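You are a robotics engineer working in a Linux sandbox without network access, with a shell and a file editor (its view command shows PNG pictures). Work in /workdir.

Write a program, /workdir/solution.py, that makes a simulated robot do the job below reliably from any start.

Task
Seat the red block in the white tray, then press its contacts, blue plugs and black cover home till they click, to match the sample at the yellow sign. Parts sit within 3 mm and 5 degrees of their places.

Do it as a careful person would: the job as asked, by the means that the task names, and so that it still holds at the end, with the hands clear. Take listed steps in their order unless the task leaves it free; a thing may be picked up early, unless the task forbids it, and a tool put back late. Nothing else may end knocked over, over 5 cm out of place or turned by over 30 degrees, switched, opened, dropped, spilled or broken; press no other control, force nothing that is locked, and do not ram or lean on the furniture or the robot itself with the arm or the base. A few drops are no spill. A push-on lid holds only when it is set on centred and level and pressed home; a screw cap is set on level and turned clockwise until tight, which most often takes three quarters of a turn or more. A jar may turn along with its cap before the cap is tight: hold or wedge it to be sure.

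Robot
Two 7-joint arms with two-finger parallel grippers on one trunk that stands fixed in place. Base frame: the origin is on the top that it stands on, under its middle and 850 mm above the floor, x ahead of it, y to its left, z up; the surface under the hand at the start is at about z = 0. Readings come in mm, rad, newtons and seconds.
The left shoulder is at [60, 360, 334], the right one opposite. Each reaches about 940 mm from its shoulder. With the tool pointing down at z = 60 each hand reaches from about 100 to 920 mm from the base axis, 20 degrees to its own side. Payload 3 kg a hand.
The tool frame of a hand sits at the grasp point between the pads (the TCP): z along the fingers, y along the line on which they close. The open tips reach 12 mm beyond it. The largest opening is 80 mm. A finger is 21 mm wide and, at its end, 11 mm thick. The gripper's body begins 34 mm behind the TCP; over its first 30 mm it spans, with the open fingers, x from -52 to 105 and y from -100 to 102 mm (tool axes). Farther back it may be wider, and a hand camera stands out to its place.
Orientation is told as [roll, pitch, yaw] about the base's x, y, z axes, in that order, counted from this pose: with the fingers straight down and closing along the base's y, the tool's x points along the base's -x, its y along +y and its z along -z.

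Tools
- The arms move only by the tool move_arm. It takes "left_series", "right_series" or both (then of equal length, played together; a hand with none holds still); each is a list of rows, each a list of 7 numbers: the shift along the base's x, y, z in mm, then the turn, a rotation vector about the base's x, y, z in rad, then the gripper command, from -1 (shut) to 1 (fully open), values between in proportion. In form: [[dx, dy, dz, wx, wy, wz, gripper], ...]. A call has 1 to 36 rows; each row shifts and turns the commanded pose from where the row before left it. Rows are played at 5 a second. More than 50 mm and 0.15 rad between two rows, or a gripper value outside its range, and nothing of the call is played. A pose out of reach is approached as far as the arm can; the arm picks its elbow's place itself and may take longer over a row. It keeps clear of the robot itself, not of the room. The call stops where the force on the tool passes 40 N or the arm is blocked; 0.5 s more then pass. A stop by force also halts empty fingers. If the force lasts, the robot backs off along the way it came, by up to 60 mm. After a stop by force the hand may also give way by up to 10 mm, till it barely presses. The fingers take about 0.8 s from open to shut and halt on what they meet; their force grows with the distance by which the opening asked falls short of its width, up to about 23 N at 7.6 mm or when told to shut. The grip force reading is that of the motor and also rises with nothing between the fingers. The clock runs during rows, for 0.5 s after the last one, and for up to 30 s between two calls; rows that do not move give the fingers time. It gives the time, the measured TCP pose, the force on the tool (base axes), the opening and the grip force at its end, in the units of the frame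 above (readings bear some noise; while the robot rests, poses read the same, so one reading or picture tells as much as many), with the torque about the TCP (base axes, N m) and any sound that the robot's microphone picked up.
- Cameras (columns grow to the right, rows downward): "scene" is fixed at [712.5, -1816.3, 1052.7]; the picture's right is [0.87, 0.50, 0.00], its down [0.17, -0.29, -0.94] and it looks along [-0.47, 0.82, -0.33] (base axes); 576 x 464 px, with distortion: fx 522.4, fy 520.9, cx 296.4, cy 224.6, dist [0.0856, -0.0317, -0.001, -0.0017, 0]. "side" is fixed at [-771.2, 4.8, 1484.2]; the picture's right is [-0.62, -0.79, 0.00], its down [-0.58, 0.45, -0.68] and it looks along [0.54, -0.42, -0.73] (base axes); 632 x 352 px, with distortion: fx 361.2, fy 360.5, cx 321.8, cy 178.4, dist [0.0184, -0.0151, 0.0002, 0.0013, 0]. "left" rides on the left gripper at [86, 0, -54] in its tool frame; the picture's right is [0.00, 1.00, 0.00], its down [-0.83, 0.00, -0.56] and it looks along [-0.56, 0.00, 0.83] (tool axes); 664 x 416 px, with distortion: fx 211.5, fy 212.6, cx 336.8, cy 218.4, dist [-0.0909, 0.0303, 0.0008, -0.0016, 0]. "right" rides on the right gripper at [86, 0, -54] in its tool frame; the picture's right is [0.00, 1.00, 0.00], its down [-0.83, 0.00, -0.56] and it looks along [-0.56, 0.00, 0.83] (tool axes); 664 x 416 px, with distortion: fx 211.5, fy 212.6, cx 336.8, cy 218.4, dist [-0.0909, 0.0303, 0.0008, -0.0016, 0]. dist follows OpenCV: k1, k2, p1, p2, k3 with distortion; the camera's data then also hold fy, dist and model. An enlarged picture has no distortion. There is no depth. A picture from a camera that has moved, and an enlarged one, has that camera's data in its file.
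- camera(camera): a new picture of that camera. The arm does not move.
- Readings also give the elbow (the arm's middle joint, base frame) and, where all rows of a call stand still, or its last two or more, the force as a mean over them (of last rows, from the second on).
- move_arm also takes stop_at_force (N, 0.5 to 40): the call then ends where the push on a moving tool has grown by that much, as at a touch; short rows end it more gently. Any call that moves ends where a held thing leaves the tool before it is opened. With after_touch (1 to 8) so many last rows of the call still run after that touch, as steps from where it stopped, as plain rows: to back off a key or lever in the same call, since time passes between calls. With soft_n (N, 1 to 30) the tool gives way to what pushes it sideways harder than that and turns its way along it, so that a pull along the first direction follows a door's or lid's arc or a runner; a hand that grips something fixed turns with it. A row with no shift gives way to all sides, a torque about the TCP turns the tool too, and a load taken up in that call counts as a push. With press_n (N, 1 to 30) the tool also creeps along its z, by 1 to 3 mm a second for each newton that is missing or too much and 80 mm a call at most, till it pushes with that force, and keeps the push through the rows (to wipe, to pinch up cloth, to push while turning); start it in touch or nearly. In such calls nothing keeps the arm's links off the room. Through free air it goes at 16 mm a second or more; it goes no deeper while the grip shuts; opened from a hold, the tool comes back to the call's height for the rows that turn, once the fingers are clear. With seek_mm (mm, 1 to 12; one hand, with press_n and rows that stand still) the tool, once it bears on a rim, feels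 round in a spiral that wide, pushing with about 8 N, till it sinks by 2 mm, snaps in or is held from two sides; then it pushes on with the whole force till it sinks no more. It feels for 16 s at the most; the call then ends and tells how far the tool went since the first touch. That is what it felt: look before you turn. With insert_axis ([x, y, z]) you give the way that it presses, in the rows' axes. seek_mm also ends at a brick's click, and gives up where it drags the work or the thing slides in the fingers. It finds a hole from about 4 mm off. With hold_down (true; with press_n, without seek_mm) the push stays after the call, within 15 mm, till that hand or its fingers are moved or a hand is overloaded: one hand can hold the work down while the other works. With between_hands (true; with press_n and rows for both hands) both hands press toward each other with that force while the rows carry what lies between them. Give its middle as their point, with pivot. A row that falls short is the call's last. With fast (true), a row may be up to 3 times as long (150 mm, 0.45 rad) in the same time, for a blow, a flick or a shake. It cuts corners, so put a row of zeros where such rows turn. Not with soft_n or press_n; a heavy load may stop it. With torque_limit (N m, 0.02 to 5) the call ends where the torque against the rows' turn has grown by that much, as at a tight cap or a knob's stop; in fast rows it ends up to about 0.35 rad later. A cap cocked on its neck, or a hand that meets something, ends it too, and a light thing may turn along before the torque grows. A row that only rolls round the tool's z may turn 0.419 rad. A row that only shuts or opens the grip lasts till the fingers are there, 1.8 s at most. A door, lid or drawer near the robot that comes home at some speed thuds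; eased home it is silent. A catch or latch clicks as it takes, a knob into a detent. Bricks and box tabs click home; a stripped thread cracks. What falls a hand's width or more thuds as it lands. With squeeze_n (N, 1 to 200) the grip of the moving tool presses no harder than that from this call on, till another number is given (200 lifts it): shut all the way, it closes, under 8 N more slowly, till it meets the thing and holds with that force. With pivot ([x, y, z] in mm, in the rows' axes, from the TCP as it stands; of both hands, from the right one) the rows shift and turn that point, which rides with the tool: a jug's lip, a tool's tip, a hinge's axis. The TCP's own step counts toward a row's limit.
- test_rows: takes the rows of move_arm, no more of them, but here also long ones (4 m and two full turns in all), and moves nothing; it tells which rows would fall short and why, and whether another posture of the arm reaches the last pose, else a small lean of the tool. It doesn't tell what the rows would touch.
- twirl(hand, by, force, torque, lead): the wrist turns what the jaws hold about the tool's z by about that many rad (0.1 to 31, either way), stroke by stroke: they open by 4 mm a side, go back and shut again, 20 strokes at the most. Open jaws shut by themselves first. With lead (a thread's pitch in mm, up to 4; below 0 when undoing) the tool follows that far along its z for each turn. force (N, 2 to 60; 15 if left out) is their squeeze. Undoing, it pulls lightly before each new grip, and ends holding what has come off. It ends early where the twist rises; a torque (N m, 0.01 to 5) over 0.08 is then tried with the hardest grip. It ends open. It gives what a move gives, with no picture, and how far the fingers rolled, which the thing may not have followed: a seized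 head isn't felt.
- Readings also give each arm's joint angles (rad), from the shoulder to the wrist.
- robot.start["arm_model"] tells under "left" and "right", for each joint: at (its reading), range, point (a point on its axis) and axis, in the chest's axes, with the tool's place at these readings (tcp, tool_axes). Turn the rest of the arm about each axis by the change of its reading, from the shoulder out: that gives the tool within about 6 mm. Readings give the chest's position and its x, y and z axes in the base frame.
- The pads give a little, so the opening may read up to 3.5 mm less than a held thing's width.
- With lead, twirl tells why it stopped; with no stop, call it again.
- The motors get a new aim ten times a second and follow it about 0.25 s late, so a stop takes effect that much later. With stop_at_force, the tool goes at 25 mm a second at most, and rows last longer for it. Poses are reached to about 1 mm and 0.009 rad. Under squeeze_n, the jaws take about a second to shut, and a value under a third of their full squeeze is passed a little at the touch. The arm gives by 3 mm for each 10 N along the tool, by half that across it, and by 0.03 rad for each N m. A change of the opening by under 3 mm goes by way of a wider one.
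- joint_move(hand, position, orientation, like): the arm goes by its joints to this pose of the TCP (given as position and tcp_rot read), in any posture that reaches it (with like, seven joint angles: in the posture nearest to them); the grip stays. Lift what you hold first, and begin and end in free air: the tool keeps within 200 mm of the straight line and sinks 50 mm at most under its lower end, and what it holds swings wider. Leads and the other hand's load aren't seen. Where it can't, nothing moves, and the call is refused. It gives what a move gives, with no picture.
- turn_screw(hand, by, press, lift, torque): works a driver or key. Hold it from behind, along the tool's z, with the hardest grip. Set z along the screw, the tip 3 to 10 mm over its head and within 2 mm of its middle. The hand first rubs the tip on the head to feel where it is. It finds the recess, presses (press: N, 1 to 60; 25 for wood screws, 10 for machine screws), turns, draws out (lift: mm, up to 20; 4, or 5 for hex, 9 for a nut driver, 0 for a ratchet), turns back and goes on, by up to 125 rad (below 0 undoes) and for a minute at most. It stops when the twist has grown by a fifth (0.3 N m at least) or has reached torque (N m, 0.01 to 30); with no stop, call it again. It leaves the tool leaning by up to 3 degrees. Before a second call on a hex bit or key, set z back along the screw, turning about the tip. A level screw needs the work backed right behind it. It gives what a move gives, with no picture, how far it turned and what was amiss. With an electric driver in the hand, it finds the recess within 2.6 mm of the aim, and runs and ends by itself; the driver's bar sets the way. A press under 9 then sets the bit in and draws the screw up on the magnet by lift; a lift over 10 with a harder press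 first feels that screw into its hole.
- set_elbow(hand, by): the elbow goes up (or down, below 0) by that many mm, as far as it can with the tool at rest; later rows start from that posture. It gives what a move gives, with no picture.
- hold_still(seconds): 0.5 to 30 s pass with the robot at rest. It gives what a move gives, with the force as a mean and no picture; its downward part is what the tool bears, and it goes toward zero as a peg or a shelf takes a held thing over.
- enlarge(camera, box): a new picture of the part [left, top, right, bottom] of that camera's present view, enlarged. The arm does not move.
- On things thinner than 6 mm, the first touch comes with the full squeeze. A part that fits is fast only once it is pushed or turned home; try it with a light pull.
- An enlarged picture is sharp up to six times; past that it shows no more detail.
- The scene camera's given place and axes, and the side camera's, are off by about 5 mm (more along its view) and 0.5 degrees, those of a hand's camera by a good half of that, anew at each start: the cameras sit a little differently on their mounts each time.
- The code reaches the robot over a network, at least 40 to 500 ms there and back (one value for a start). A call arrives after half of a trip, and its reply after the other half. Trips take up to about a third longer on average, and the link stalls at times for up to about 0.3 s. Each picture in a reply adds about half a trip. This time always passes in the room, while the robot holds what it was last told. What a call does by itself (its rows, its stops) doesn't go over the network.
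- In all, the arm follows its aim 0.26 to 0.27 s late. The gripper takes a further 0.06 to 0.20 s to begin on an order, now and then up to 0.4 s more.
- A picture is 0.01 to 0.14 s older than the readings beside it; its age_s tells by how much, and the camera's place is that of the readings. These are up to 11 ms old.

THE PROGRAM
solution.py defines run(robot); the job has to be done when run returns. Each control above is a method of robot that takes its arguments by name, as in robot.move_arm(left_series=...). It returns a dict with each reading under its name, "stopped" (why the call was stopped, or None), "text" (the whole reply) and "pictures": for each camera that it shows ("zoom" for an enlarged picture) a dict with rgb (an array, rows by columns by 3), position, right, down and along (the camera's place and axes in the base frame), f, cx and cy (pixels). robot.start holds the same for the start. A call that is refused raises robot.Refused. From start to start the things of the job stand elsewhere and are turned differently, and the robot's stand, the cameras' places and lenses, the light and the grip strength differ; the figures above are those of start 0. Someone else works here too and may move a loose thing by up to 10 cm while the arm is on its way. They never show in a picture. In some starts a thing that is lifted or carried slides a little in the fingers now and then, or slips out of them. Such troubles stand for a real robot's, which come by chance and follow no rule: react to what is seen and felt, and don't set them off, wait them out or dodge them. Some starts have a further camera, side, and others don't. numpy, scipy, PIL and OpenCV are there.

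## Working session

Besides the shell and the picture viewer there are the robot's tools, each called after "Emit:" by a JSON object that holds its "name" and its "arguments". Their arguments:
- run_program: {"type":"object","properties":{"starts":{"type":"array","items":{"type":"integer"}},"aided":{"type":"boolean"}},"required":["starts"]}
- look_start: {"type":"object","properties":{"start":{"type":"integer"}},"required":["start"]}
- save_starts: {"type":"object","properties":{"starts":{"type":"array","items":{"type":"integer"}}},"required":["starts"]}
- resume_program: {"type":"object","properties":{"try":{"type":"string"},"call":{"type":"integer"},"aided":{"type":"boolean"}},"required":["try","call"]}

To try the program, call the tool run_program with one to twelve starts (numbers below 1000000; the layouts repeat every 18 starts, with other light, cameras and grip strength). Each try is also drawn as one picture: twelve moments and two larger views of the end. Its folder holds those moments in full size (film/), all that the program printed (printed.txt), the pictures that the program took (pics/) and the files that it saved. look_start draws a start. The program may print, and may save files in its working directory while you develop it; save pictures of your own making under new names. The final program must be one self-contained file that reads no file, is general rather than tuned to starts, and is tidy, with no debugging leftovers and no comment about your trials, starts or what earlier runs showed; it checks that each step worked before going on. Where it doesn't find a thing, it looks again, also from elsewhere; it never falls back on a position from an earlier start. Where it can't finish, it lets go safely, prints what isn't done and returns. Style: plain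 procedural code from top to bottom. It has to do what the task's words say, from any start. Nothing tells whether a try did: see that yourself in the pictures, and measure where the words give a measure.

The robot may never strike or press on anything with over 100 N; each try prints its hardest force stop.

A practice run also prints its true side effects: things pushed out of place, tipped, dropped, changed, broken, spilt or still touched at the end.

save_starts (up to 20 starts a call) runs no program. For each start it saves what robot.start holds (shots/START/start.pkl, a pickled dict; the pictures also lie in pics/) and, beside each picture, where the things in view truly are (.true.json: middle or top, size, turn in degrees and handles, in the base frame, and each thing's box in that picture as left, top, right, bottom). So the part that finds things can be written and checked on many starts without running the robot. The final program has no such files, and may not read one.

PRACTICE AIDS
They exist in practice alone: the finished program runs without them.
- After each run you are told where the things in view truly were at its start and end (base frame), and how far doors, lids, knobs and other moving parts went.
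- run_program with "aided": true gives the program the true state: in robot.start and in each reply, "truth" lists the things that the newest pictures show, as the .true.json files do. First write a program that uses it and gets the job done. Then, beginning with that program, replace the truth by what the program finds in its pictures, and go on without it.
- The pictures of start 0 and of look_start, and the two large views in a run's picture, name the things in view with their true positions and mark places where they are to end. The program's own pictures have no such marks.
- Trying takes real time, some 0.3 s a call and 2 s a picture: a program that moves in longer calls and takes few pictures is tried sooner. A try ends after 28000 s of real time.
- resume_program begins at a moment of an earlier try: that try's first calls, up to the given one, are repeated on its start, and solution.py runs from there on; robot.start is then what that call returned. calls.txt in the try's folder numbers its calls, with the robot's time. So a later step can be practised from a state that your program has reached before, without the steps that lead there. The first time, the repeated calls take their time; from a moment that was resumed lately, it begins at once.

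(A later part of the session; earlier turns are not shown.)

```bash
cd /workdir && cat mk.sh && wc -l src/*.py && cat src/a_head.py src/b_vision.py
```

```text
#!/bin/bash
cd /workdir; cat src/*.py > final.py; cat final.py dbg.py > solution.py; python3 -m pyflakes final.py 2>/dev/null; python3 -c "exec(open('final.py').read())"; wc -l final.py
  200 src/a_head.py
  265 src/b_vision.py
  107 src/c_pins.py
  212 src/d_motion.py
  270 src/e_look.py
  470 src/f_skills.py
 1524 total
"""Assemble the connector: block into the tray, then contacts, plugs and cover, as in the sample.

Units are mm and degrees. A pose is a pair (position, rotation matrix). A box is a pair
(pose, half sizes). Things are found by matching their edges in the hand cameras' pictures.
"""
import heapq
import itertools
from types import SimpleNamespace

import cv2
import numpy as np
from scipy import fft, ndimage
from scipy.optimize import least_squares
from scipy.spatial.transform import Rotation

EX, EY, EZ = np.eye(3)
ORIGIN = (np.zeros(3), np.eye(3))
TABLE = ((np.array([0.0, 0.0, -25.0]), np.eye(3)), np.array([2000.0, 2000.0, 25.0]))
CLUTTER = ((np.array([0.0, 0.0, 19.0]), np.eye(3)), TABLE[1])
BOX_SIGNS = np.array([[x, y, z] for x in (-1, 1) for y in (-1, 1) for z in (-1, 1)])
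BOX_EDGES = [(a, a | bit) for a in range(8) for bit in (1, 2, 4) if not a & bit]
TOOL_DOWN = np.diag([-1.0, 1.0, -1.0])
SHOULDER = {"left": np.array([60.0, 360.0, 334.0]), "right": np.array([60.0, -360.0, 334.0])}
EASY_YAW = {"left": -45.0, "right": 45.0}
OTHER = {"left": "right", "right": "left"}
REST = {"left": (565.0, 565.0, 420.0), "right": (565.0, -565.0, 420.0)}
MEETING = (460.0, 0.0, 230.0)
PALM_BALLS = np.array([[0, 53, -80.0], [0, -53, -80.0], [0, 0, -105.0]])
BALL_RADIUS = 57.5
HOVER_HEIGHT = 62.0
SURE = 0.33

# The parts, each in its own frame: origin under its middle, yellow key dot towards -x, -y.
SIZE = {"tray": (140, 84, 24), "sample": (140, 84, 24), "block": (104, 50, 24),
        "cover": (111, 50, 20), "rack": (256, 30, 20)}
HOLES = np.array([[x, y, 24.0] for y in (-12.5, 12.5) for x in (-37.5, -12.5, 12.5, 37.5)])
TRAY_MARKS = np.array([[-58, -32, 24.0], [-61, 33, 24.15], [61, 33, 24.15], [61, -33, 24.15]])
KEY_DOT = {"tray": TRAY_MARKS[0], "sample": TRAY_MARKS[0], "block": np.array([-45.6, -17.0, 24.0])}
RACK_HOLES = np.array([[x, 0, 4.0] for x in range(-112, 113, 32)])
POCKET_FLOOR = 15.0
COVER_SEAT = 30.0
TIP_RADIUS, SHANK, SHANK_RADIUS, COLLAR_TOP, COLLAR_RADIUS = 2.5, 16.0, 3.4, 18.6, 5.9
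PIN_LENGTH = {"silver": 42.0, "gold": 42.0, "blue": 38.0}
PIN_RADIUS = {"silver": 4.0, "gold": 3.0, "blue": 4.0}
FINGERTIPS_AT = {"block": 10.5, "cover": 5.0, "silver": 22.0, "gold": 22.0, "blue": 21.5}


# ---------------------------------------------------------------- geometry

def unit(v):
    return v / np.maximum(np.linalg.norm(v, axis=-1, keepdims=True), 1e-9)


def turn(yaw, pitch=0.0):
    return Rotation.from_euler("ZY", [yaw, pitch], degrees=True).as_matrix()


def heading(v):
    return np.degrees(np.arctan2(v[1], v[0]))


def wrap(angle):
    return (angle + 180.0) % 360.0 - 180.0


def angle_between(a, b):
    return np.degrees(np.arccos(np.clip(unit(a) @ unit(b), -1, 1)))


def swing(a, b):
    """The smallest rotation that takes the direction a to b."""
    return Rotation.from_rotvec(unit(np.cross(a, b)) * angle_between(a, b), degrees=True).as_matrix()


def flat_pose(x, y, z, yaw):
    return np.array([x, y, z], float), turn(yaw)


def place(pose, points):
    return np.asarray(points, float) @ pose[1].T + pose[0]


def local(pose, points):
    return (np.asarray(points, float) - pose[0]) @ pose[1]


def compose(a, b):
    return place(a, b[0]), a[1] @ b[1]


def inverse(pose):
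    return -pose[0] @ pose[1], pose[1].T


def shifted(pose, by):
    return pose[0] + by, pose[1]


def blend(a, b, share):
    by = Rotation.from_matrix(b[1] @ a[1].T).as_rotvec()
    return a[0] + share * (b[0] - a[0]), Rotation.from_rotvec(share * by).as_matrix() @ a[1]


def tilt(pose):
    return angle_between(pose[1][:, 2], EZ)


def box(pose, low, high):
    low, high = np.array(low, float), np.array(high, float)
    return (place(pose, (low + high) / 2), pose[1]), (high - low) / 2


def corners(body, margin=0.0):
    return place(body[0], BOX_SIGNS * (body[1] + margin))


def distance_to(bodies, points):
    """The distance of each point from the nearest box, below zero inside one."""
    nearest = np.full(np.shape(points)[:-1], np.inf)
    for pose, half in bodies:
        out = np.abs(local(pose, points)) - half
        gap = np.linalg.norm(np.maximum(out, 0), axis=-1) + np.minimum(out.max(-1), 0)
        nearest = np.minimum(nearest, gap)
    return nearest


def blocked(bodies, eye, points):
    """Tells for each point whether a box lies between it and the eye."""
    hit = np.zeros(points.shape[:-1], bool)
    for pose, half in bodies:
        start, way = local(pose, eye), (points - eye) @ pose[1] + 1e-9
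        a, b = (-half - start) / way, (half - start) / way
        enter, leave = np.minimum(a, b).max(-1), np.maximum(a, b).min(-1)
        hit |= (enter < leave) & (enter < 1) & (leave > 0)
    return hit


def finger_boxes(tool, opening):
    bodies = []
    for side in (-1, 1):
        for inner, outer, front, back in ((0, 11.5, 12, -9), (6, 18, -9, -16), (6, 26, -16, -36)):
            y = sorted([side * (opening / 2 + inner), side * (opening / 2 + outer)])
            bodies.append(box(tool, (-10.5, y[0], back), (10.5, y[1], front)))
    return bodies


def palm_boxes(tool):
    return [box(tool, (low, -side, back), (high, side, front)) for low, high, side, back, front in (
        (-32, 32, 104, -104, -33), (-53, 110, 19, -104, -43), (-50, 50, 50, -200, -102), (-75, 0, 75, -145, -104))]


def trunk_boxes():
    return [box(ORIGIN, (-60, -60, 0), (60, 60, 330))] + [
        box((SHOULDER[hand] * [1, 1, 0], np.eye(3)), (-150, -75, 0), (72, 75, 140)) for hand in SHOULDER]


def sign_boxes(sample_pose):
    return [box(sample_pose, (-67, 42, 0), (67, 46, 125))]


def thing_boxes(name, pose):
    if name in PIN_LENGTH:
        top = PIN_LENGTH[name]
        return [box(pose, (-r, -r, low), (r, r, high)) for r, low, high in (
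            (3.0, 0, SHANK), (5.2, SHANK, COLLAR_TOP), (0.87 * PIN_RADIUS[name], COLLAR_TOP, top - 2), (1.5, top - 2, top))]
    x, y, z = SIZE[name]
    bodies = [box(pose, (-x / 2, -y / 2, 0), (x / 2, y / 2, z))]
    if name == "sample":
        bodies += [box(pose, (-56, -25, 0), (56, 25, 50)), box(pose, (-42, -17, 0), (42, 17, 65))] + sign_boxes(pose)
    return bodies


def boxes_of(things):
    return [body for name, pose in things for body in thing_boxes(name, pose)]


def edge_points(bodies, spacing):
    points = []
    for body in bodies:
        ends = corners(body)
        for a, b in BOX_EDGES:
            points.append(np.linspace(ends[a], ends[b], 2 + int(np.linalg.norm(ends[b] - ends[a]) / spacing)))
    return np.concatenate(points)


def shape_of(bodies, spacing, balls=PALM_BALLS[:0]):
    """Boxes and balls, ready for measuring gaps: the boxes, and points with their radii."""
    points = edge_points(bodies, spacing)
    return bodies, np.vstack([points, balls]), np.r_[np.zeros(len(points)), np.full(len(balls), BALL_RADIUS)]


def gap(shape, pose, obstacles):
    """The least distance between the obstacles and a shape that is given in the frame of this pose."""
    bodies, points, radii = shape[0], place(pose, shape[1]), shape[2]
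    low, high = (points - radii[:, None]).min(0) - 40, (points + radii[:, None]).max(0) + 40
    near = [b for b in obstacles if (np.abs(b[0][0] - (low + high) / 2) < (high - low) / 2 + np.abs(b[0][1]) @ b[1]).all()]
    if not near:
        return 40.0
    tips = local(pose, np.concatenate([corners(b) for b in near]))
    return min(40.0, (distance_to(near, points) - radii).min(), distance_to(bodies, tips).min())
# ---------------------------------------------------------------- pictures

def project(pic, points):
    q = local(pic["pose"], points)
    return q[..., :2] / np.maximum(q[..., 2:], 1.0) * pic["f"] + pic["centre"]


def sample(image, uv):
    flat = uv.reshape(-1, 2).astype(np.float32)
    padded = np.zeros((len(flat) // 1024 + 1, 1024, 2), np.float32)
    padded.reshape(-1, 2)[:len(flat)] = flat
    values = cv2.remap(image, padded, None, cv2.INTER_LINEAR, borderMode=cv2.BORDER_REPLICATE)
    return values.reshape(-1, image.shape[2])[:len(flat)].reshape(uv.shape[:-1] + image.shape[2:])


def in_view(pic, points, screens=()):
    uv = project(pic, points)
    inside = ((uv > 2) & (uv < np.array(pic["rgb"].shape[1::-1]) - 3)).all(-1)
    return inside & ~blocked(pic["screens"] + pic["load"] + list(screens), pic["pose"][0], points)


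def colours(pics, points, screens=()):
    """The colours at these points, from all pictures that show them."""
    found = [sample(p["rgb"], project(p, points))[in_view(p, points, screens)] for p in pics]
    return np.concatenate(found)


def hue(rgb, name):
    r, g, b = np.moveaxis(rgb, -1, 0)
    lead = {"red": r - 2 * g + b - np.abs(g - b), "gold": np.minimum(r, 1.5 * g) - b, "blue": b - (r + g) / 2}[name]
    return lead / (rgb.max(-1) + 20.0)


def hue_at(pics, points, name, screens=()):
    rgb = colours(pics, points, screens)
    return float(np.median(hue(rgb, name))) if len(rgb) else 0.0


def edge_field(rgb, blur):
    """For each pixel, the strength and doubled direction of its edge (two numbers), and whether it counts."""
    smooth = cv2.GaussianBlur(np.log(rgb + 25.0), (0, 0), blur)
    gx, gy = (cv2.Sobel(smooth, cv2.CV_32F, a, 1 - a, scale=blur / 8) for a in (1, 0))
    xx, yy, xy = (gx * gx).mean(-1), (gy * gy).mean(-1), (gx * gy).mean(-1)
    floor = max(0.018 ** 2, 8 * float(np.median(xx + yy)))
    return np.dstack([(xx - yy) / (xx + yy + floor), 2 * xy / (xx + yy + floor), np.ones_like(xx)])


def support(pic, edges, screens=()):
    """How much of these edges the picture shows, and how much of them it could show."""
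    points, tangents, weights = edges
    normal = unit((np.cross(tangents, points - pic["pose"][0]) @ pic["pose"][1])[..., :2])
    field = sample(pic["edges"], project(pic, points))
    match = field[..., 0] * (normal[..., 0] ** 2 - normal[..., 1] ** 2) + field[..., 1] * 2 * normal.prod(-1)
    weights = weights * in_view(pic, points, screens)
    return (match * weights).sum(-1), (field[..., 2] * weights).sum(-1)


def quality(pics, model, pose, screens=()):
    shown, total = np.sum([support(p, model(pose, p["pose"][0]), screens) for p in pics], axis=0)
    return shown / (total + 5.0)


def fit(pics, model, pose, spread, reaches, screens=()):
    """Moves a pose till the model's edges lie on those in the pictures.

    spread: how far it may be off along and about its own axes; reaches: the search width per round.
    """
    first = pose
    prior = np.diag(1 / np.r_[spread[:3], np.radians(spread[3:])] ** 2)
    for reach in reaches:
        rows, offsets, trust = [], [], []
        for pic in pics:
            eye = pic["pose"][0]
            points, tangents, weights = model(pose, eye)
            keep = (weights > 0) & in_view(pic, points, screens)
            if not keep.any():
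                continue
            points, tangents, weights = points[keep], tangents[keep], weights[keep]
            pixel = np.linalg.norm(pose[0] - eye) / pic["f"]
            width = max(reach, 1.5 * pixel)
            steps = np.arange(-np.ceil(2 * width / pixel) - 2, np.ceil(2 * width / pixel) + 3) * pixel / 2
            normal = unit(np.cross(tangents, points - eye))
            line = points[:, None] + steps[:, None] * normal[:, None]
            profile = sum(sample(pic["rgb"], project(pic, line + k * pixel * tangents[:, None])) for k in (-1, 0, 1))
            slope = ndimage.gaussian_filter1d(np.log(profile / 3 + 25.0), 1.6, axis=1, order=1, mode="nearest")
            slope = np.linalg.norm(slope, axis=-1)
            peak = (slope[:, 1:-1] >= slope[:, :-2]) & (slope[:, 1:-1] > slope[:, 2:])
            best = 1 + (np.sqrt(slope[:, 1:-1]) * peak * np.exp(-(steps[1:-1] / width) ** 2)).argmax(1)
            before, at, after = (slope[np.arange(len(best)), best + k] for k in (-1, 0, 1))
            offsets.append(steps[best] + np.clip((after - before) / (2 * at - before - after + 1e-9), -1, 1) * pixel / 4)
            trust.append(weights * peak.any(1) * at ** 2 / (at ** 2 + 0.015 ** 2) / (0.3 ** 2 + pixel ** 2))
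            rows.append(np.hstack([normal @ pose[1], np.cross(points - pose[0], normal) @ pose[1]]))
        if not rows:
            break
        rows, offsets, trust = np.vstack(rows), np.concatenate(offsets), np.concatenate(trust)
        gone = np.r_[local(first, pose[0]), Rotation.from_matrix(first[1].T @ pose[1]).as_rotvec()]
        step = np.zeros(6)
        for scale in (1.0, 0.5, 0.3, 0.3):
            weight = trust / (1 + ((offsets - rows @ step) / (scale * reach)) ** 2)
            step = np.linalg.solve((rows.T * weight) @ rows + prior, (rows.T * weight) @ offsets - prior @ gone)
        pose = compose(pose, (step[:3], Rotation.from_rotvec(step[3:]).as_matrix()))
    return pose


# ---------------------------------------------------------------- edge models

def polyline(vertices, z, weight=1.0):
    rows = []
    for a, b in zip(np.array(vertices[:-1], float), np.array(vertices[1:], float)):
        length = np.linalg.norm(b - a)
        for t in np.linspace(3, length - 3, int(length / 2.5)):
            rows.append([*(a + t * unit(b - a)), z, *unit(b - a), 0, weight])
    return rows


def rectangle(x, y, z, weight=1.0, key=0.0):
    return polyline([(-x + key, -y), (x, -y), (x, y), (-x, y), (-x, -y + key)] + [(-x + key, -y)] * (key > 0), z, weight)


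def rings(centres, radius, z, weight=1.0):
    angles = np.linspace(0, 2 * np.pi, 16, endpoint=False)
    return [[c[0] + radius * np.cos(a), c[1] + radius * np.sin(a), z, -np.sin(a), np.cos(a), 0, weight]
            for c in centres for a in angles]


EDGES = {
    "tray": rectangle(70, 42, 23.5, 0.5) + rectangle(52.5, 25.5, 23, 1.0, 9.0) + rings([KEY_DOT["tray"]], 4.5, 24, 2.0),
    "sample": rectangle(55.3, 24.8, 49.8) + rings(HOLES, 5.0, 50, 0.5) + rings([KEY_DOT["tray"]], 4.5, 24, 2.0)
    + polyline([(-70, 42), (-70, -42), (70, -42), (70, 42)], 23.5, 0.5),
    "block": rectangle(51.7, 24.7, 23.6, 0.5, 9.0) + rings(HOLES, 5.0, 24) + rings(HOLES, 3.7, 22.7, 0.5)
    + rings([KEY_DOT["block"]], 1.8, 24),
    "cover": rectangle(55.3, 24.8, 19.8) + rings(HOLES, 5.0, 20),
    "rack": rectangle(127.7, 14.7, 19.7, 0.5) + rings(RACK_HOLES, 4.2, 20),
}


def model_of(name):
    """A function that gives the edges of a thing at a pose, as seen from an eye."""
    if name in PIN_LENGTH:
        return lambda pose, eye: pin_outline(name, pose[0], pose[1][:, 2], eye)
    table = np.array(EDGES[name])
    return lambda pose, eye: (place(pose, table[:, :3]), table[:, 3:6] @ pose[1].T, table[:, 6])


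def pin_outline(kind, foot, axis, eye):
    """The edges of pins as seen from the eye; foot and axis may hold many pins at once."""
    radius, length = PIN_RADIUS[kind], PIN_LENGTH[kind]
    foot, axis = foot[..., None, :], axis[..., None, :]
    sight = unit(eye - foot - 22 * axis)
    cos = (sight * axis).sum(-1)
    sin = np.sqrt(np.maximum(1 - cos ** 2, 1e-4))
    side = unit(np.cross(axis, sight) + 1e-6)
    near, up = np.cross(side, axis), np.cross(sight, side)
    pieces = []
    for r, heights, beyond in ((radius, np.linspace(COLLAR_TOP + 2, length - radius, 5), -cos),
                               (SHANK_RADIUS, np.array([3.0, 6.0, 13.0]), cos)):
        h, s = np.tile(heights, 2), np.repeat([-1.0, 1.0], len(heights))
        clear = np.abs(h - (SHANK + COLLAR_TOP) / 2) * sin > 5 * beyond + 1.5 * sin
        pieces.append((foot + h[:, None] * axis + r * s[:, None] * side, axis, 1.5 * sin * clear))
    a = np.radians(np.arange(-75, 76, 25))[:, None]
    pieces.append((foot + (length - radius) * axis + radius * (np.cos(a) * up + np.sin(a) * side),
                   np.cos(a) * side - np.sin(a) * up, 0.8 * (cos > -0.6)))
    a = np.radians(np.arange(15, 360, 30))[:, None]
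    front, wide = np.cos(a[:, 0]) > 0, np.abs(np.sin(a[:, 0])) > 0.8
    for h, r, shown in ((COLLAR_TOP, COLLAR_RADIUS, front | wide & (cos > 0) | ~wide & (sin < 0.15)),
                        (SHANK, COLLAR_RADIUS, front & (sin > 0.4) | wide & (cos < 0)),
                        (0.3, TIP_RADIUS, 0.8 * (front & (sin > 0.35)))):
        tangent = np.cos(a) * side - np.sin(a) * near
        seen_length = np.linalg.norm(np.cross(tangent, sight), axis=-1)
        pieces.append((foot + h * axis + r * (np.cos(a) * near + np.sin(a) * side), tangent, shown * seen_length))
    return (np.concatenate([p for p, _, _ in pieces], -2),
            np.concatenate([np.broadcast_to(t, p.shape) for p, t, _ in pieces], -2),
            np.concatenate([np.broadcast_to(w, p.shape[:-1]) for p, _, w in pieces], -1))


# ---------------------------------------------------------------- finding things

def ground_grid(centre, half, step, z):
    x, y = np.meshgrid(*(centre[k] + np.arange(-half, half + step / 2, step) for k in (0, 1)))
    return np.dstack([x, y, np.full_like(x, z)])


def peaks(score, count, apart):
    top = (score == ndimage.maximum_filter(score, apart)) & (score > 0)
    order = np.argsort(-score[top])[:count]
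    return [tuple(index) for index in np.argwhere(top)[order]]


def part_guesses(pics, name, ground, half, count):
    """The likeliest poses of a part that lies on this plane, as (score, pose), from its top edges in a plan view."""
    table = np.array(EDGES[name])
    table = table[table[:, 2] > table[:, 2].max() - 1.2]
    plan = ground_grid((0, 0), half, 1.0, table[:, 2].max())
    grid, field, views = place(ground, plan), 0, 0
    for pic in pics:
        seen = in_view(pic, grid[::4, ::4]).repeat(4, 0).repeat(4, 1)[:len(grid), :len(grid)]
        edges = edge_field(sample(pic["rgb"], project(pic, grid)), 1.0)
        field, views = field + (edges[..., 0] + 1j * edges[..., 1]) * seen, views + seen
    field = ndimage.gaussian_filter(field / np.maximum(views, 1), 1.2)[::2, ::2]
    size = fft.next_fast_len(len(field) + SIZE[name][0] // 4 + 8)
    spectrum = fft.fft2(field.astype(np.complex64), (size, size))
    best, best_yaw = np.zeros(field.shape), np.zeros(field.shape)
    for yaw in np.arange(0, 180, 360 / SIZE[name][0]):
        cell = np.round(table[:, :3] @ turn(yaw).T / 2).astype(int)
        tangent = table[:, 3:6] @ turn(yaw).T
        stamp = np.zeros((size, size), np.complex64)
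        np.add.at(stamp, (cell[:, 1], cell[:, 0]), -table[:, 6] * (tangent[:, 0] + 1j * tangent[:, 1]) ** 2)
        score = fft.ifft2(spectrum * np.conj(fft.fft2(stamp))).real[:len(field), :len(field)]
        best_yaw[score > best] = yaw
        best = np.maximum(best, score)
    return [(best[i, j], compose(ground, flat_pose(*plan[2 * i, 2 * j, :2], 0, best_yaw[i, j])))
            for i, j in peaks(best, count, 9)]


def keyed(pics, name, pose):
    """Of a pose and its half turn, the one that has the yellow dot in its place, and how yellow that is."""
    ring = ground_grid(KEY_DOT[name], 1.0, 1.0, KEY_DOT[name][2]).reshape(-1, 3)
    options = [(pose[0], pose[1] @ turn(a)) for a in (0, 180)]
    yellow = [hue_at(pics, place(p, ring), "gold") for p in options]
    return options[int(np.argmax(yellow))], max(yellow)


def looks_like(pics, name, pose, screens):
    """Whether the colours at this pose are those of the part."""
    top = place(pose, [[x, 0, 50 if name == "sample" else SIZE[name][2]] for x in (-45, -25, 0, 25, 45)])
    if (hue_at(pics, top, "red", screens) > 0.2) != (name == "block"):
        return False
    return name not in ("tray", "sample") or keyed(pics, name, pose)[1] > 0.15


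def best_part(pics, name, guesses, spread, screens):
    """The pose that fits best after starting from these guesses, or None."""
    model, best, best_pose = model_of(name), 0.4, None
    for pose in guesses:
        pose = fit(pics, model, pose, spread, (3, 2, 1), screens)
        if name in KEY_DOT:
            pose = keyed(pics, name, pose)[0]
        pose = fit(pics, model, pose, spread, (1.5, 1, 0.7), screens)
        score = quality(pics, model, pose, screens)
        if score > best and looks_like(pics, name, pose, screens):
            best, best_pose = score, pose
    return best_pose


def find_part(pics, name, centre, half, taken=(), z=0.0, screens=()):
    """The pose of a part that lies flat within this square and outside the taken boxes, or None."""
    guesses = [pose for _, pose in part_guesses(pics, name, flat_pose(*centre[:2], z, 0), half, 10)
               if distance_to(taken, pose[0] + 5 * EZ) > 0]
    return best_part(pics, name, guesses, (5, 5, 0.5, 0.01, 0.01, 5), screens)


def find_propped_part(pics, name, centre, sample_pose):
    """The pose of a part that lies on or leans against something near this place, or None."""
    normals = [EZ] + [turn(a, lean) @ EZ for lean, step in ((15, 60), (30, 30), (45, 30)) for a in range(0, 360, step)]
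    guesses = []
    for pic in pics[:2]:
        found = [guess for normal in normals for z in range(14, 90, 12) for guess in part_guesses(
            [pic], name, ([*centre[:2], z] - SIZE[name][2] * normal, swing(EZ, normal)), 100, 2)]
        found = [guess for guess in found if np.linalg.norm((guess[1][0] - sample_pose[0])[:2]) > 45]
        for _, pose in sorted(found, key=lambda guess: -guess[0])[:8]:
            pose = fit([pic], model_of(name), pose, (5, 5, 10, 10, 10, 5), (3, 2, 1.5, 1))
            sight = unit(pose[0] - pic["pose"][0])
            guesses.append(max((shifted(pose, d * sight) for d in np.arange(-12, 13, 1.5)),
                               key=lambda option: quality(pics, model_of(name), option)))
    return best_part(pics, name, guesses, (5, 5, 5, 8, 8, 5), ())
```

```bash
cd /workdir && cat src/c_pins.py src/d_motion.py
```

```text
def pin_kind(pics, pose, screens=()):
    points = place(pose, [[0, 0, h] for h in np.arange(20, 35, 2.0)])
    gold, blue = hue_at(pics, points, "gold", screens), hue_at(pics, points, "blue", screens)
    return "gold" if gold > 0.25 else "blue" if blue > 0.3 else "silver"


def middle(name, pose):
    return place(pose, [0, 0, (PIN_LENGTH[name] if name in PIN_LENGTH else SIZE[name][2]) / 2])


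def without(pic, parts):
    """A copy of the picture in which the edges that belong to these parts are wiped out."""
    wipe = np.zeros(pic["rgb"].shape[:2], np.uint8)
    for name, pose in parts.items():
        width = int(2 + 3 * pic["f"] / np.linalg.norm(pose[0] - pic["pose"][0]))
        for body in thing_boxes(name, pose):
            if local(pic["pose"], corners(body))[:, 2].min() < 20:
                continue
            uv = project(pic, corners(body)).round().astype(int)
            for a, b in BOX_EDGES:
                cv2.line(wipe, uv[a].tolist(), uv[b].tolist(), 1, width)
            if name != "rack":
                cv2.fillConvexPoly(wipe, cv2.convexHull(uv), 1)
        for uv in project(pic, model_of(name)(pose, None)[0]).clip(-999, 9999).round().astype(int):
            cv2.circle(wipe, uv.tolist(), width // 2 + 1, 1, -1)
    return dict(pic, edges=pic["edges"] * (1 - wipe)[..., None])


def edge_density(pics, grid, heights, taken):
    """For each place of the grid, how clearly all pictures show edges at these heights above it."""
    total, views = np.zeros(grid.shape[:2]), np.zeros(grid.shape[:2])
    for pic in pics:
        blur = 2.5 * pic["f"] / np.linalg.norm(pic["pose"][0] - grid.mean((0, 1)))
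        strength = cv2.GaussianBlur(np.linalg.norm(pic["edges"][..., :2], axis=-1), (0, 0), blur)[..., None]
        seen = in_view(pic, grid[::3, ::3] + max(heights) * EZ, taken).repeat(3, 0).repeat(3, 1)[:len(grid), :len(grid)]
        total += seen * np.mean([np.log(sample(strength, project(pic, grid + h * EZ))[..., 0] + 0.05) for h in heights], 0)
        views += seen
    return np.exp((total - 1.0) / (views + 0.5)) * (views > 1) * (distance_to(taken, grid + 5 * EZ) > 1.5)


def pin_scores(pics, feet, axes):
    axes = np.broadcast_to(axes, feet.shape)
    shown, total = np.sum([support(p, pin_outline("silver", feet, axes, p["pose"][0])) for p in pics], axis=0)
    return shown / (total + 5.0)


def standing_pins(pics, grid, taken, count):
    density = edge_density(pics, grid, (8.0, 17.0, 26.0, 36.0), taken)
    likely = density > np.sort(density.ravel())[-4000:][0]
    score = np.zeros(density.shape)
    score[likely] = pin_scores(pics, grid[likely], EZ)
    return [(grid[i, j], np.eye(3)) for i, j in peaks(score, count, 5)]


def raised_pin(pics, foot):
    """The best place near this one for a pin that stands in the rack or hangs by its collar on an edge."""
    feet = ground_grid(foot, 4.5, 1.5, foot[2]).reshape(-1, 3)
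    return feet[np.argmax(pin_scores(pics, feet, EZ))], np.eye(3)


def lying_pin(pics, spot):
    axes = np.array([turn(a, 3.0) @ EX for a in range(0, 360, 10)])[:, None]
    along, across = (g.reshape(-1, 1) for g in np.meshgrid(np.arange(6, 37, 3.0), np.arange(-3, 3.1, 1.5)))
    feet = spot + 6.5 * EZ - along * axes * [1, 1, 0] + across * np.cross(EZ, axes)
    i, j = np.unravel_index(np.argmax(pin_scores(pics, feet, axes)), feet.shape[:2])
    return feet[i, j], swing(EZ, axes[i, 0])


def settle_pin(pics, pose, screens):
    """The kind and pose of the pin that fits best near this pose."""
    spread = (3, 3, 3, 5, 5, 0.01) if tilt(pose) > 45 else (3, 3, 1, 4, 4, 0.01)
    for reaches in ((2.5, 1.5), (1, 0.7)):
        kind = pin_kind(pics, pose, screens)
        pose = fit(pics, model_of(kind), pose, spread, reaches, screens)
    return kind, pose


def find_pins(pics, centre, half, parts, count, guesses):
    """The pins within this square, as (kind, pose, quality), the surest first."""
    taken = boxes_of(parts.items()) + trunk_boxes()
    pics = [without(pic, parts) for pic in pics]
    strict = [dict(pic, edges=np.maximum(pic["edges"], np.float32([-1, -1, 1]))) for pic in pics]

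    def judge(kind, pose, screens):
        if tilt(pose) < 45:
            return quality(pics, model_of(kind), pose, screens)
        free = distance_to(taken, place(pose, [[0, 0, 4], [0, 0, SHANK], [0, 0, 34]])).min() > 2.5
        return free * quality(strict, model_of(kind), pose, screens) - 0.06

    grid = ground_grid(centre, half, np.clip(half / 80, 1.2, 2.0), 0.0)
    poses = guesses + standing_pins(pics, grid, taken, count)
    feet = [pose[0] * [1, 1, 0] + (SIZE[name][2] - SHANK) * EZ for pose in poses for name in parts
            if distance_to(thing_boxes(name, parts[name])[:1], pose[0] + 5 * EZ) < 10]
    if "rack" in parts:
        feet += [hole for hole in place(parts["rack"], RACK_HOLES) if np.abs(hole - centre)[:2].max() < half]
    poses += [raised_pin(pics, foot) for foot in feet]
    poses += [lying_pin(strict, grid[i, j]) for i, j in peaks(edge_density(pics, grid, (5.0,), taken), count // 2, 7)]
    pins, found = [], []
    for kind, pose in sorted((settle_pin(pics, pose, taken) for pose in poses), key=lambda pin: -judge(*pin, taken)):
        score, spot = judge(kind, pose, taken + found), middle(kind, pose)
        in_reach = spot[0] > 60 and distance_to(trunk_boxes(), spot) > 45 and distance_to(sign_boxes(parts["sample"]), spot) > 15
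        if score > 0.1 and in_reach and distance_to(found, spot) > 3:
            pins.append((kind, pose, score))
            found += [(body[0], body[1] + 1.5) for body in thing_boxes(kind, pose)]
    return pins


# ---------------------------------------------------------------- moving

class Trouble(Exception):
    """A step did not work out."""


def note(cell, reply):
    cell.now.update({key: value for key, value in reply.items() if key != "pictures"})
    cell.clicks += reply["text"].count("snap")
    return reply


def tool_pose(cell, hand):
    rotation = Rotation.from_euler("xyz", cell.now[hand + "_tcp_rot"]).as_matrix() @ TOOL_DOWN
    return np.array(cell.now[hand + "_position"], float), rotation


def tool_at(position, yaw, pitch=0.0):
    return np.array(position, float), turn(yaw, pitch) @ TOOL_DOWN


def at_height(pose, z):
    return shifted(pose, max(z - pose[0][2], 0.0) * EZ)


def to_polar(hand, pose):
    """A tool pose as seen from the shoulder: radius, bearing, height, lean (two numbers), twist of the wrist."""
    way = pose[0] - SHOULDER[hand]
    rotation = turn(-heading(way)) @ pose[1] @ TOOL_DOWN
    lean = swing(EZ, rotation[:, 2])
    twist = wrap(heading((lean.T @ rotation)[:, 0]) - EASY_YAW[hand])
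    return np.array([np.hypot(*way[:2]), heading(way), way[2], *Rotation.from_matrix(lean).as_rotvec(degrees=True)[:2], twist])


def from_polar(hand, polar):
    radius, bearing, height, lean_x, lean_y, twist = polar
    lean = Rotation.from_rotvec([lean_x, lean_y, 0], degrees=True).as_matrix()
    return (SHOULDER[hand] + turn(bearing) @ [radius, 0, height],
            turn(bearing) @ lean @ turn(twist + EASY_YAW[hand]) @ TOOL_DOWN)


def strain(hand, pose):
    """How near a pose is to the limits of the elbow and the wrist; above 1 it is beyond them."""
    _, bearing, _, lean_x, _, twist = polar = to_polar(hand, pose)
    inward = from_polar(hand, np.r_[polar[:5], -EASY_YAW[hand]])[1][:, 0]
    wrist = pose[0] - 210 * pose[1][:, 2] + 88 * inward
    stretch = np.linalg.norm(wrist - SHOULDER[hand])
    return max(abs(stretch - 450) / 245, (abs(twist) + 0.5 * abs(lean_x)) / 155)


def glide(hand, start, goal, step=44.0):
    """The poses after the start on the way to the goal, on an arc about the shoulder."""
    a, b = to_polar(hand, start), to_polar(hand, goal)
    by = b - a
    length = np.linalg.norm([by[0], np.radians(by[1]) * max(a[0], b[0]), by[2]])
    swept = np.hypot(by[1] + by[5], np.hypot(by[3], by[4]) + 0.5 * abs(by[1]) * (np.abs([a[3:5], b[3:5]]).max() > 5))
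    count = int(np.ceil(max(length / step, swept / 7.5, 1e-3)))
    return [from_polar(hand, a + t * by) for t in np.linspace(0, 1, count + 1)[1:]]


def rows_for(cell, hand, poses):
    grip = cell.opening[hand] / 40.0 - 1.0
    return [[*map(float, b[0] - a[0]), *map(float, Rotation.from_matrix(b[1] @ a[1].T).as_rotvec()), float(grip)]
            for a, b in zip([cell.aimed[hand]] + poses, poses)]


def play(cell, hand, poses, **options):
    """Moves through these poses and tells whether the move was stopped.

    The arm's play is mostly random, so the next move makes up for only a part of what this one missed.
    """
    rows = rows_for(cell, hand, poses)
    for first in range(0, len(rows), 36):
        stopped = note(cell, cell.robot.move_arm(**{hand + "_series": rows[first:first + 36]}, **options))["stopped"]
        if stopped:
            break
    tool = tool_pose(cell, hand)
    missed = stopped or "press_n" in options or np.linalg.norm(tool[0] - poses[-1][0]) > 4 or angle_between(tool[1][:, 0], poses[-1][1][:, 0]) > 2
    cell.aimed[hand] = tool if missed else blend(poses[-1], tool, 0.4)
    if hand in cell.load and cell.now[hand + "_width"] < cell.load[hand].width - 2.5:
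        cell.lost = load_pose(cell, hand)[0]
        del cell.load[hand]
        raise Trouble("it slipped out of the fingers")
    return bool(stopped)


def move(cell, hand, goal, step=44.0, **options):
    return play(cell, hand, glide(hand, cell.aimed[hand], goal, step), **options)


def nudge(cell, hand, by, step=44.0, **options):
    return move(cell, hand, shifted(cell.aimed[hand], by), step, **options)


def set_fingers(cell, hand, opening):
    cell.opening[hand] = min(opening, 80.0)
    play(cell, hand, [cell.aimed[hand]])
    return cell.now[hand + "_width"]


def load_pose(cell, hand):
    return compose(tool_pose(cell, hand), cell.load[hand].pose)


def obstacles(cell, but=None, least=0.15):
    things = list(cell.parts.items()) + [pin[:2] for pin in cell.pins if pin[2] > least] + seated_pins(cell)
    return boxes_of([thing for thing in things if thing[1] is not but])


def seated_pins(cell):
    return [(kind, hole_pose(cell, hole, -SHANK)) for hole, kind in cell.seated.items()]


def hole_pose(cell, hole, height):
    return compose(cell.parts["block"], (HOLES[hole] + height * EZ, np.eye(3)))


def load_boxes(cell, hand, tool):
    return thing_boxes(cell.load[hand].name, compose(tool, cell.load[hand].pose)) if hand in cell.load else []


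def hand_shape(cell, hand):
    bodies = finger_boxes(ORIGIN, max(cell.opening[hand], cell.now[hand + "_width"])) + palm_boxes(ORIGIN)
    load = load_boxes(cell, hand, ORIGIN)
    return shape_of(bodies + load + [(shifted(pose, 8 * EZ), half) for pose, half in load], 12.0, PALM_BALLS)


def route(cell, hand, goal):
    """The lowest way up, across and down to the goal that keeps the hand and its load clear of all things."""
    start, shape = cell.aimed[hand], hand_shape(cell, hand)
    things = obstacles(cell) + [CLUTTER]
    for z in np.arange(min(start[0][2], goal[0][2]), 450, 8.0):
        up, over = at_height(start, z), at_height(goal, z)
        if all(gap(shape, pose, things) > 12 for pose in [up] + glide(hand, up, over, 16.0)[::-1]):
            break
    poses = glide(hand, start, up) + [up] if up[0][2] > start[0][2] else []
    poses += glide(hand, up, over)
    return poses + [over] + glide(hand, over, goal) if over[0][2] > goal[0][2] else poses


def way_to(cell, hand, goal, then=()):
    """The route to the goal, or None unless it and the poses that are to follow are in reach."""
    if max(strain(hand, pose) for pose in (goal, *then)) > 1:
        return None
    poses = route(cell, hand, goal)
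    trial = poses + [pose for a, b in zip((goal, *then), then) for pose in glide(hand, a, b)]
    rows = rows_for(cell, hand, trial[::-1][::len(trial) // 36 + 1][::-1])
    return None if "fall short" in cell.robot.test_rows(**{hand + "_series": rows})["text"] else poses


def raise_elbow(cell, hand, allowed):
    """Brings the elbow back up when it has swung out to one side by more than is allowed."""
    side = unit(np.cross(EZ, place(tool_pose(cell, hand), -210 * EZ) - SHOULDER[hand]))
    if abs((cell.now[hand + "_elbow"] - SHOULDER[hand]) @ side) > allowed:
        note(cell, cell.robot.set_elbow(hand=hand, by=150))


def travel(cell, hand, goal, then=()):
    """Goes to the goal if it can, and tells whether it did."""
    poses = way_to(cell, hand, goal, then)
    if poses is None:
        return False
    shape, things = hand_shape(cell, hand), obstacles(cell)
    tight = len(poses) > 1 and gap(shape, goal, things) < 10
    while tight and len(poses) > 1 and gap(shape, poses[-1], things) < 10:
        del poses[-1]
    if play(cell, hand, poses) or tight and move(cell, hand, goal, 8.0, stop_at_force=6.0):
        raise Trouble("the arm was stopped on its way")
    raise_elbow(cell, hand, 120)
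    return np.linalg.norm(tool_pose(cell, hand)[0] - goal[0]) < 15


def rest(cell, hand):
    """Takes the hand out of the way, to where the upper arm stands upright and the elbow stays clear of the room."""
    goal = tool_at(REST[hand], heading(REST[hand] - SHOULDER[hand]) + EASY_YAW[hand])
    if np.linalg.norm(tool_pose(cell, hand)[0] - goal[0]) > 40:
        raise_elbow(cell, hand, 50)
        if play(cell, hand, route(cell, hand, goal)):
            raise Trouble("the arm was stopped on its way")


def effort(hand, pose):
    """The strain at a pose and on the way down to it."""
    return max(strain(hand, pose), strain(hand, at_height(pose, 115.0)))


def ranked(cell, options, touching, room=0.8, later_cost=lambda hand, pose: 0.0):
    """Of the options (cost, hand, tool pose, opening), those with room for the hand, the best first."""
    queue, fingers, palm = [], {}, shape_of(palm_boxes(ORIGIN), 8.0, PALM_BALLS)
    firm, sure = (obstacles(cell, touching, least) + [TABLE] for least in (1.0, SURE))
    possible = obstacles(cell, touching)
    for index, (cost, hand, pose, opening) in enumerate(options):
        turning = abs(to_polar(hand, pose)[5] - to_polar(hand, tool_pose(cell, hand))[5])
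        load = effort(hand, pose)
        if load < 1:
            heapq.heappush(queue, (cost + 3 * load ** 4 + turning / 120 + 3 * (hand != cell.hand), index, False))
    refused = []
    while queue:
        cost, index, measured = heapq.heappop(queue)
        _, hand, pose, opening = options[index]
        if not measured:
            if opening not in fingers:
                fingers[opening] = shape_of(finger_boxes(ORIGIN, opening), 4.0)
            if gap(palm, pose, firm) > 1.5 and gap(palm, pose, sure) > -3 and gap(fingers[opening], pose, sure) > room:
                tips, body = gap(fingers[opening], pose, possible), gap(palm, pose, possible)
                cost += 0.6 * max(0, 8 - tips) + 0.3 * max(0, 12 - body) + 4 * (min(tips, body) < room)
                heapq.heappush(queue, (cost + later_cost(hand, pose), index, True))
        elif not any(other == hand and np.abs(pose[1] - rotation).max() < 0.19 for other, rotation in refused):
            yield hand, pose, opening
            refused.append((hand, pose[1]))
```

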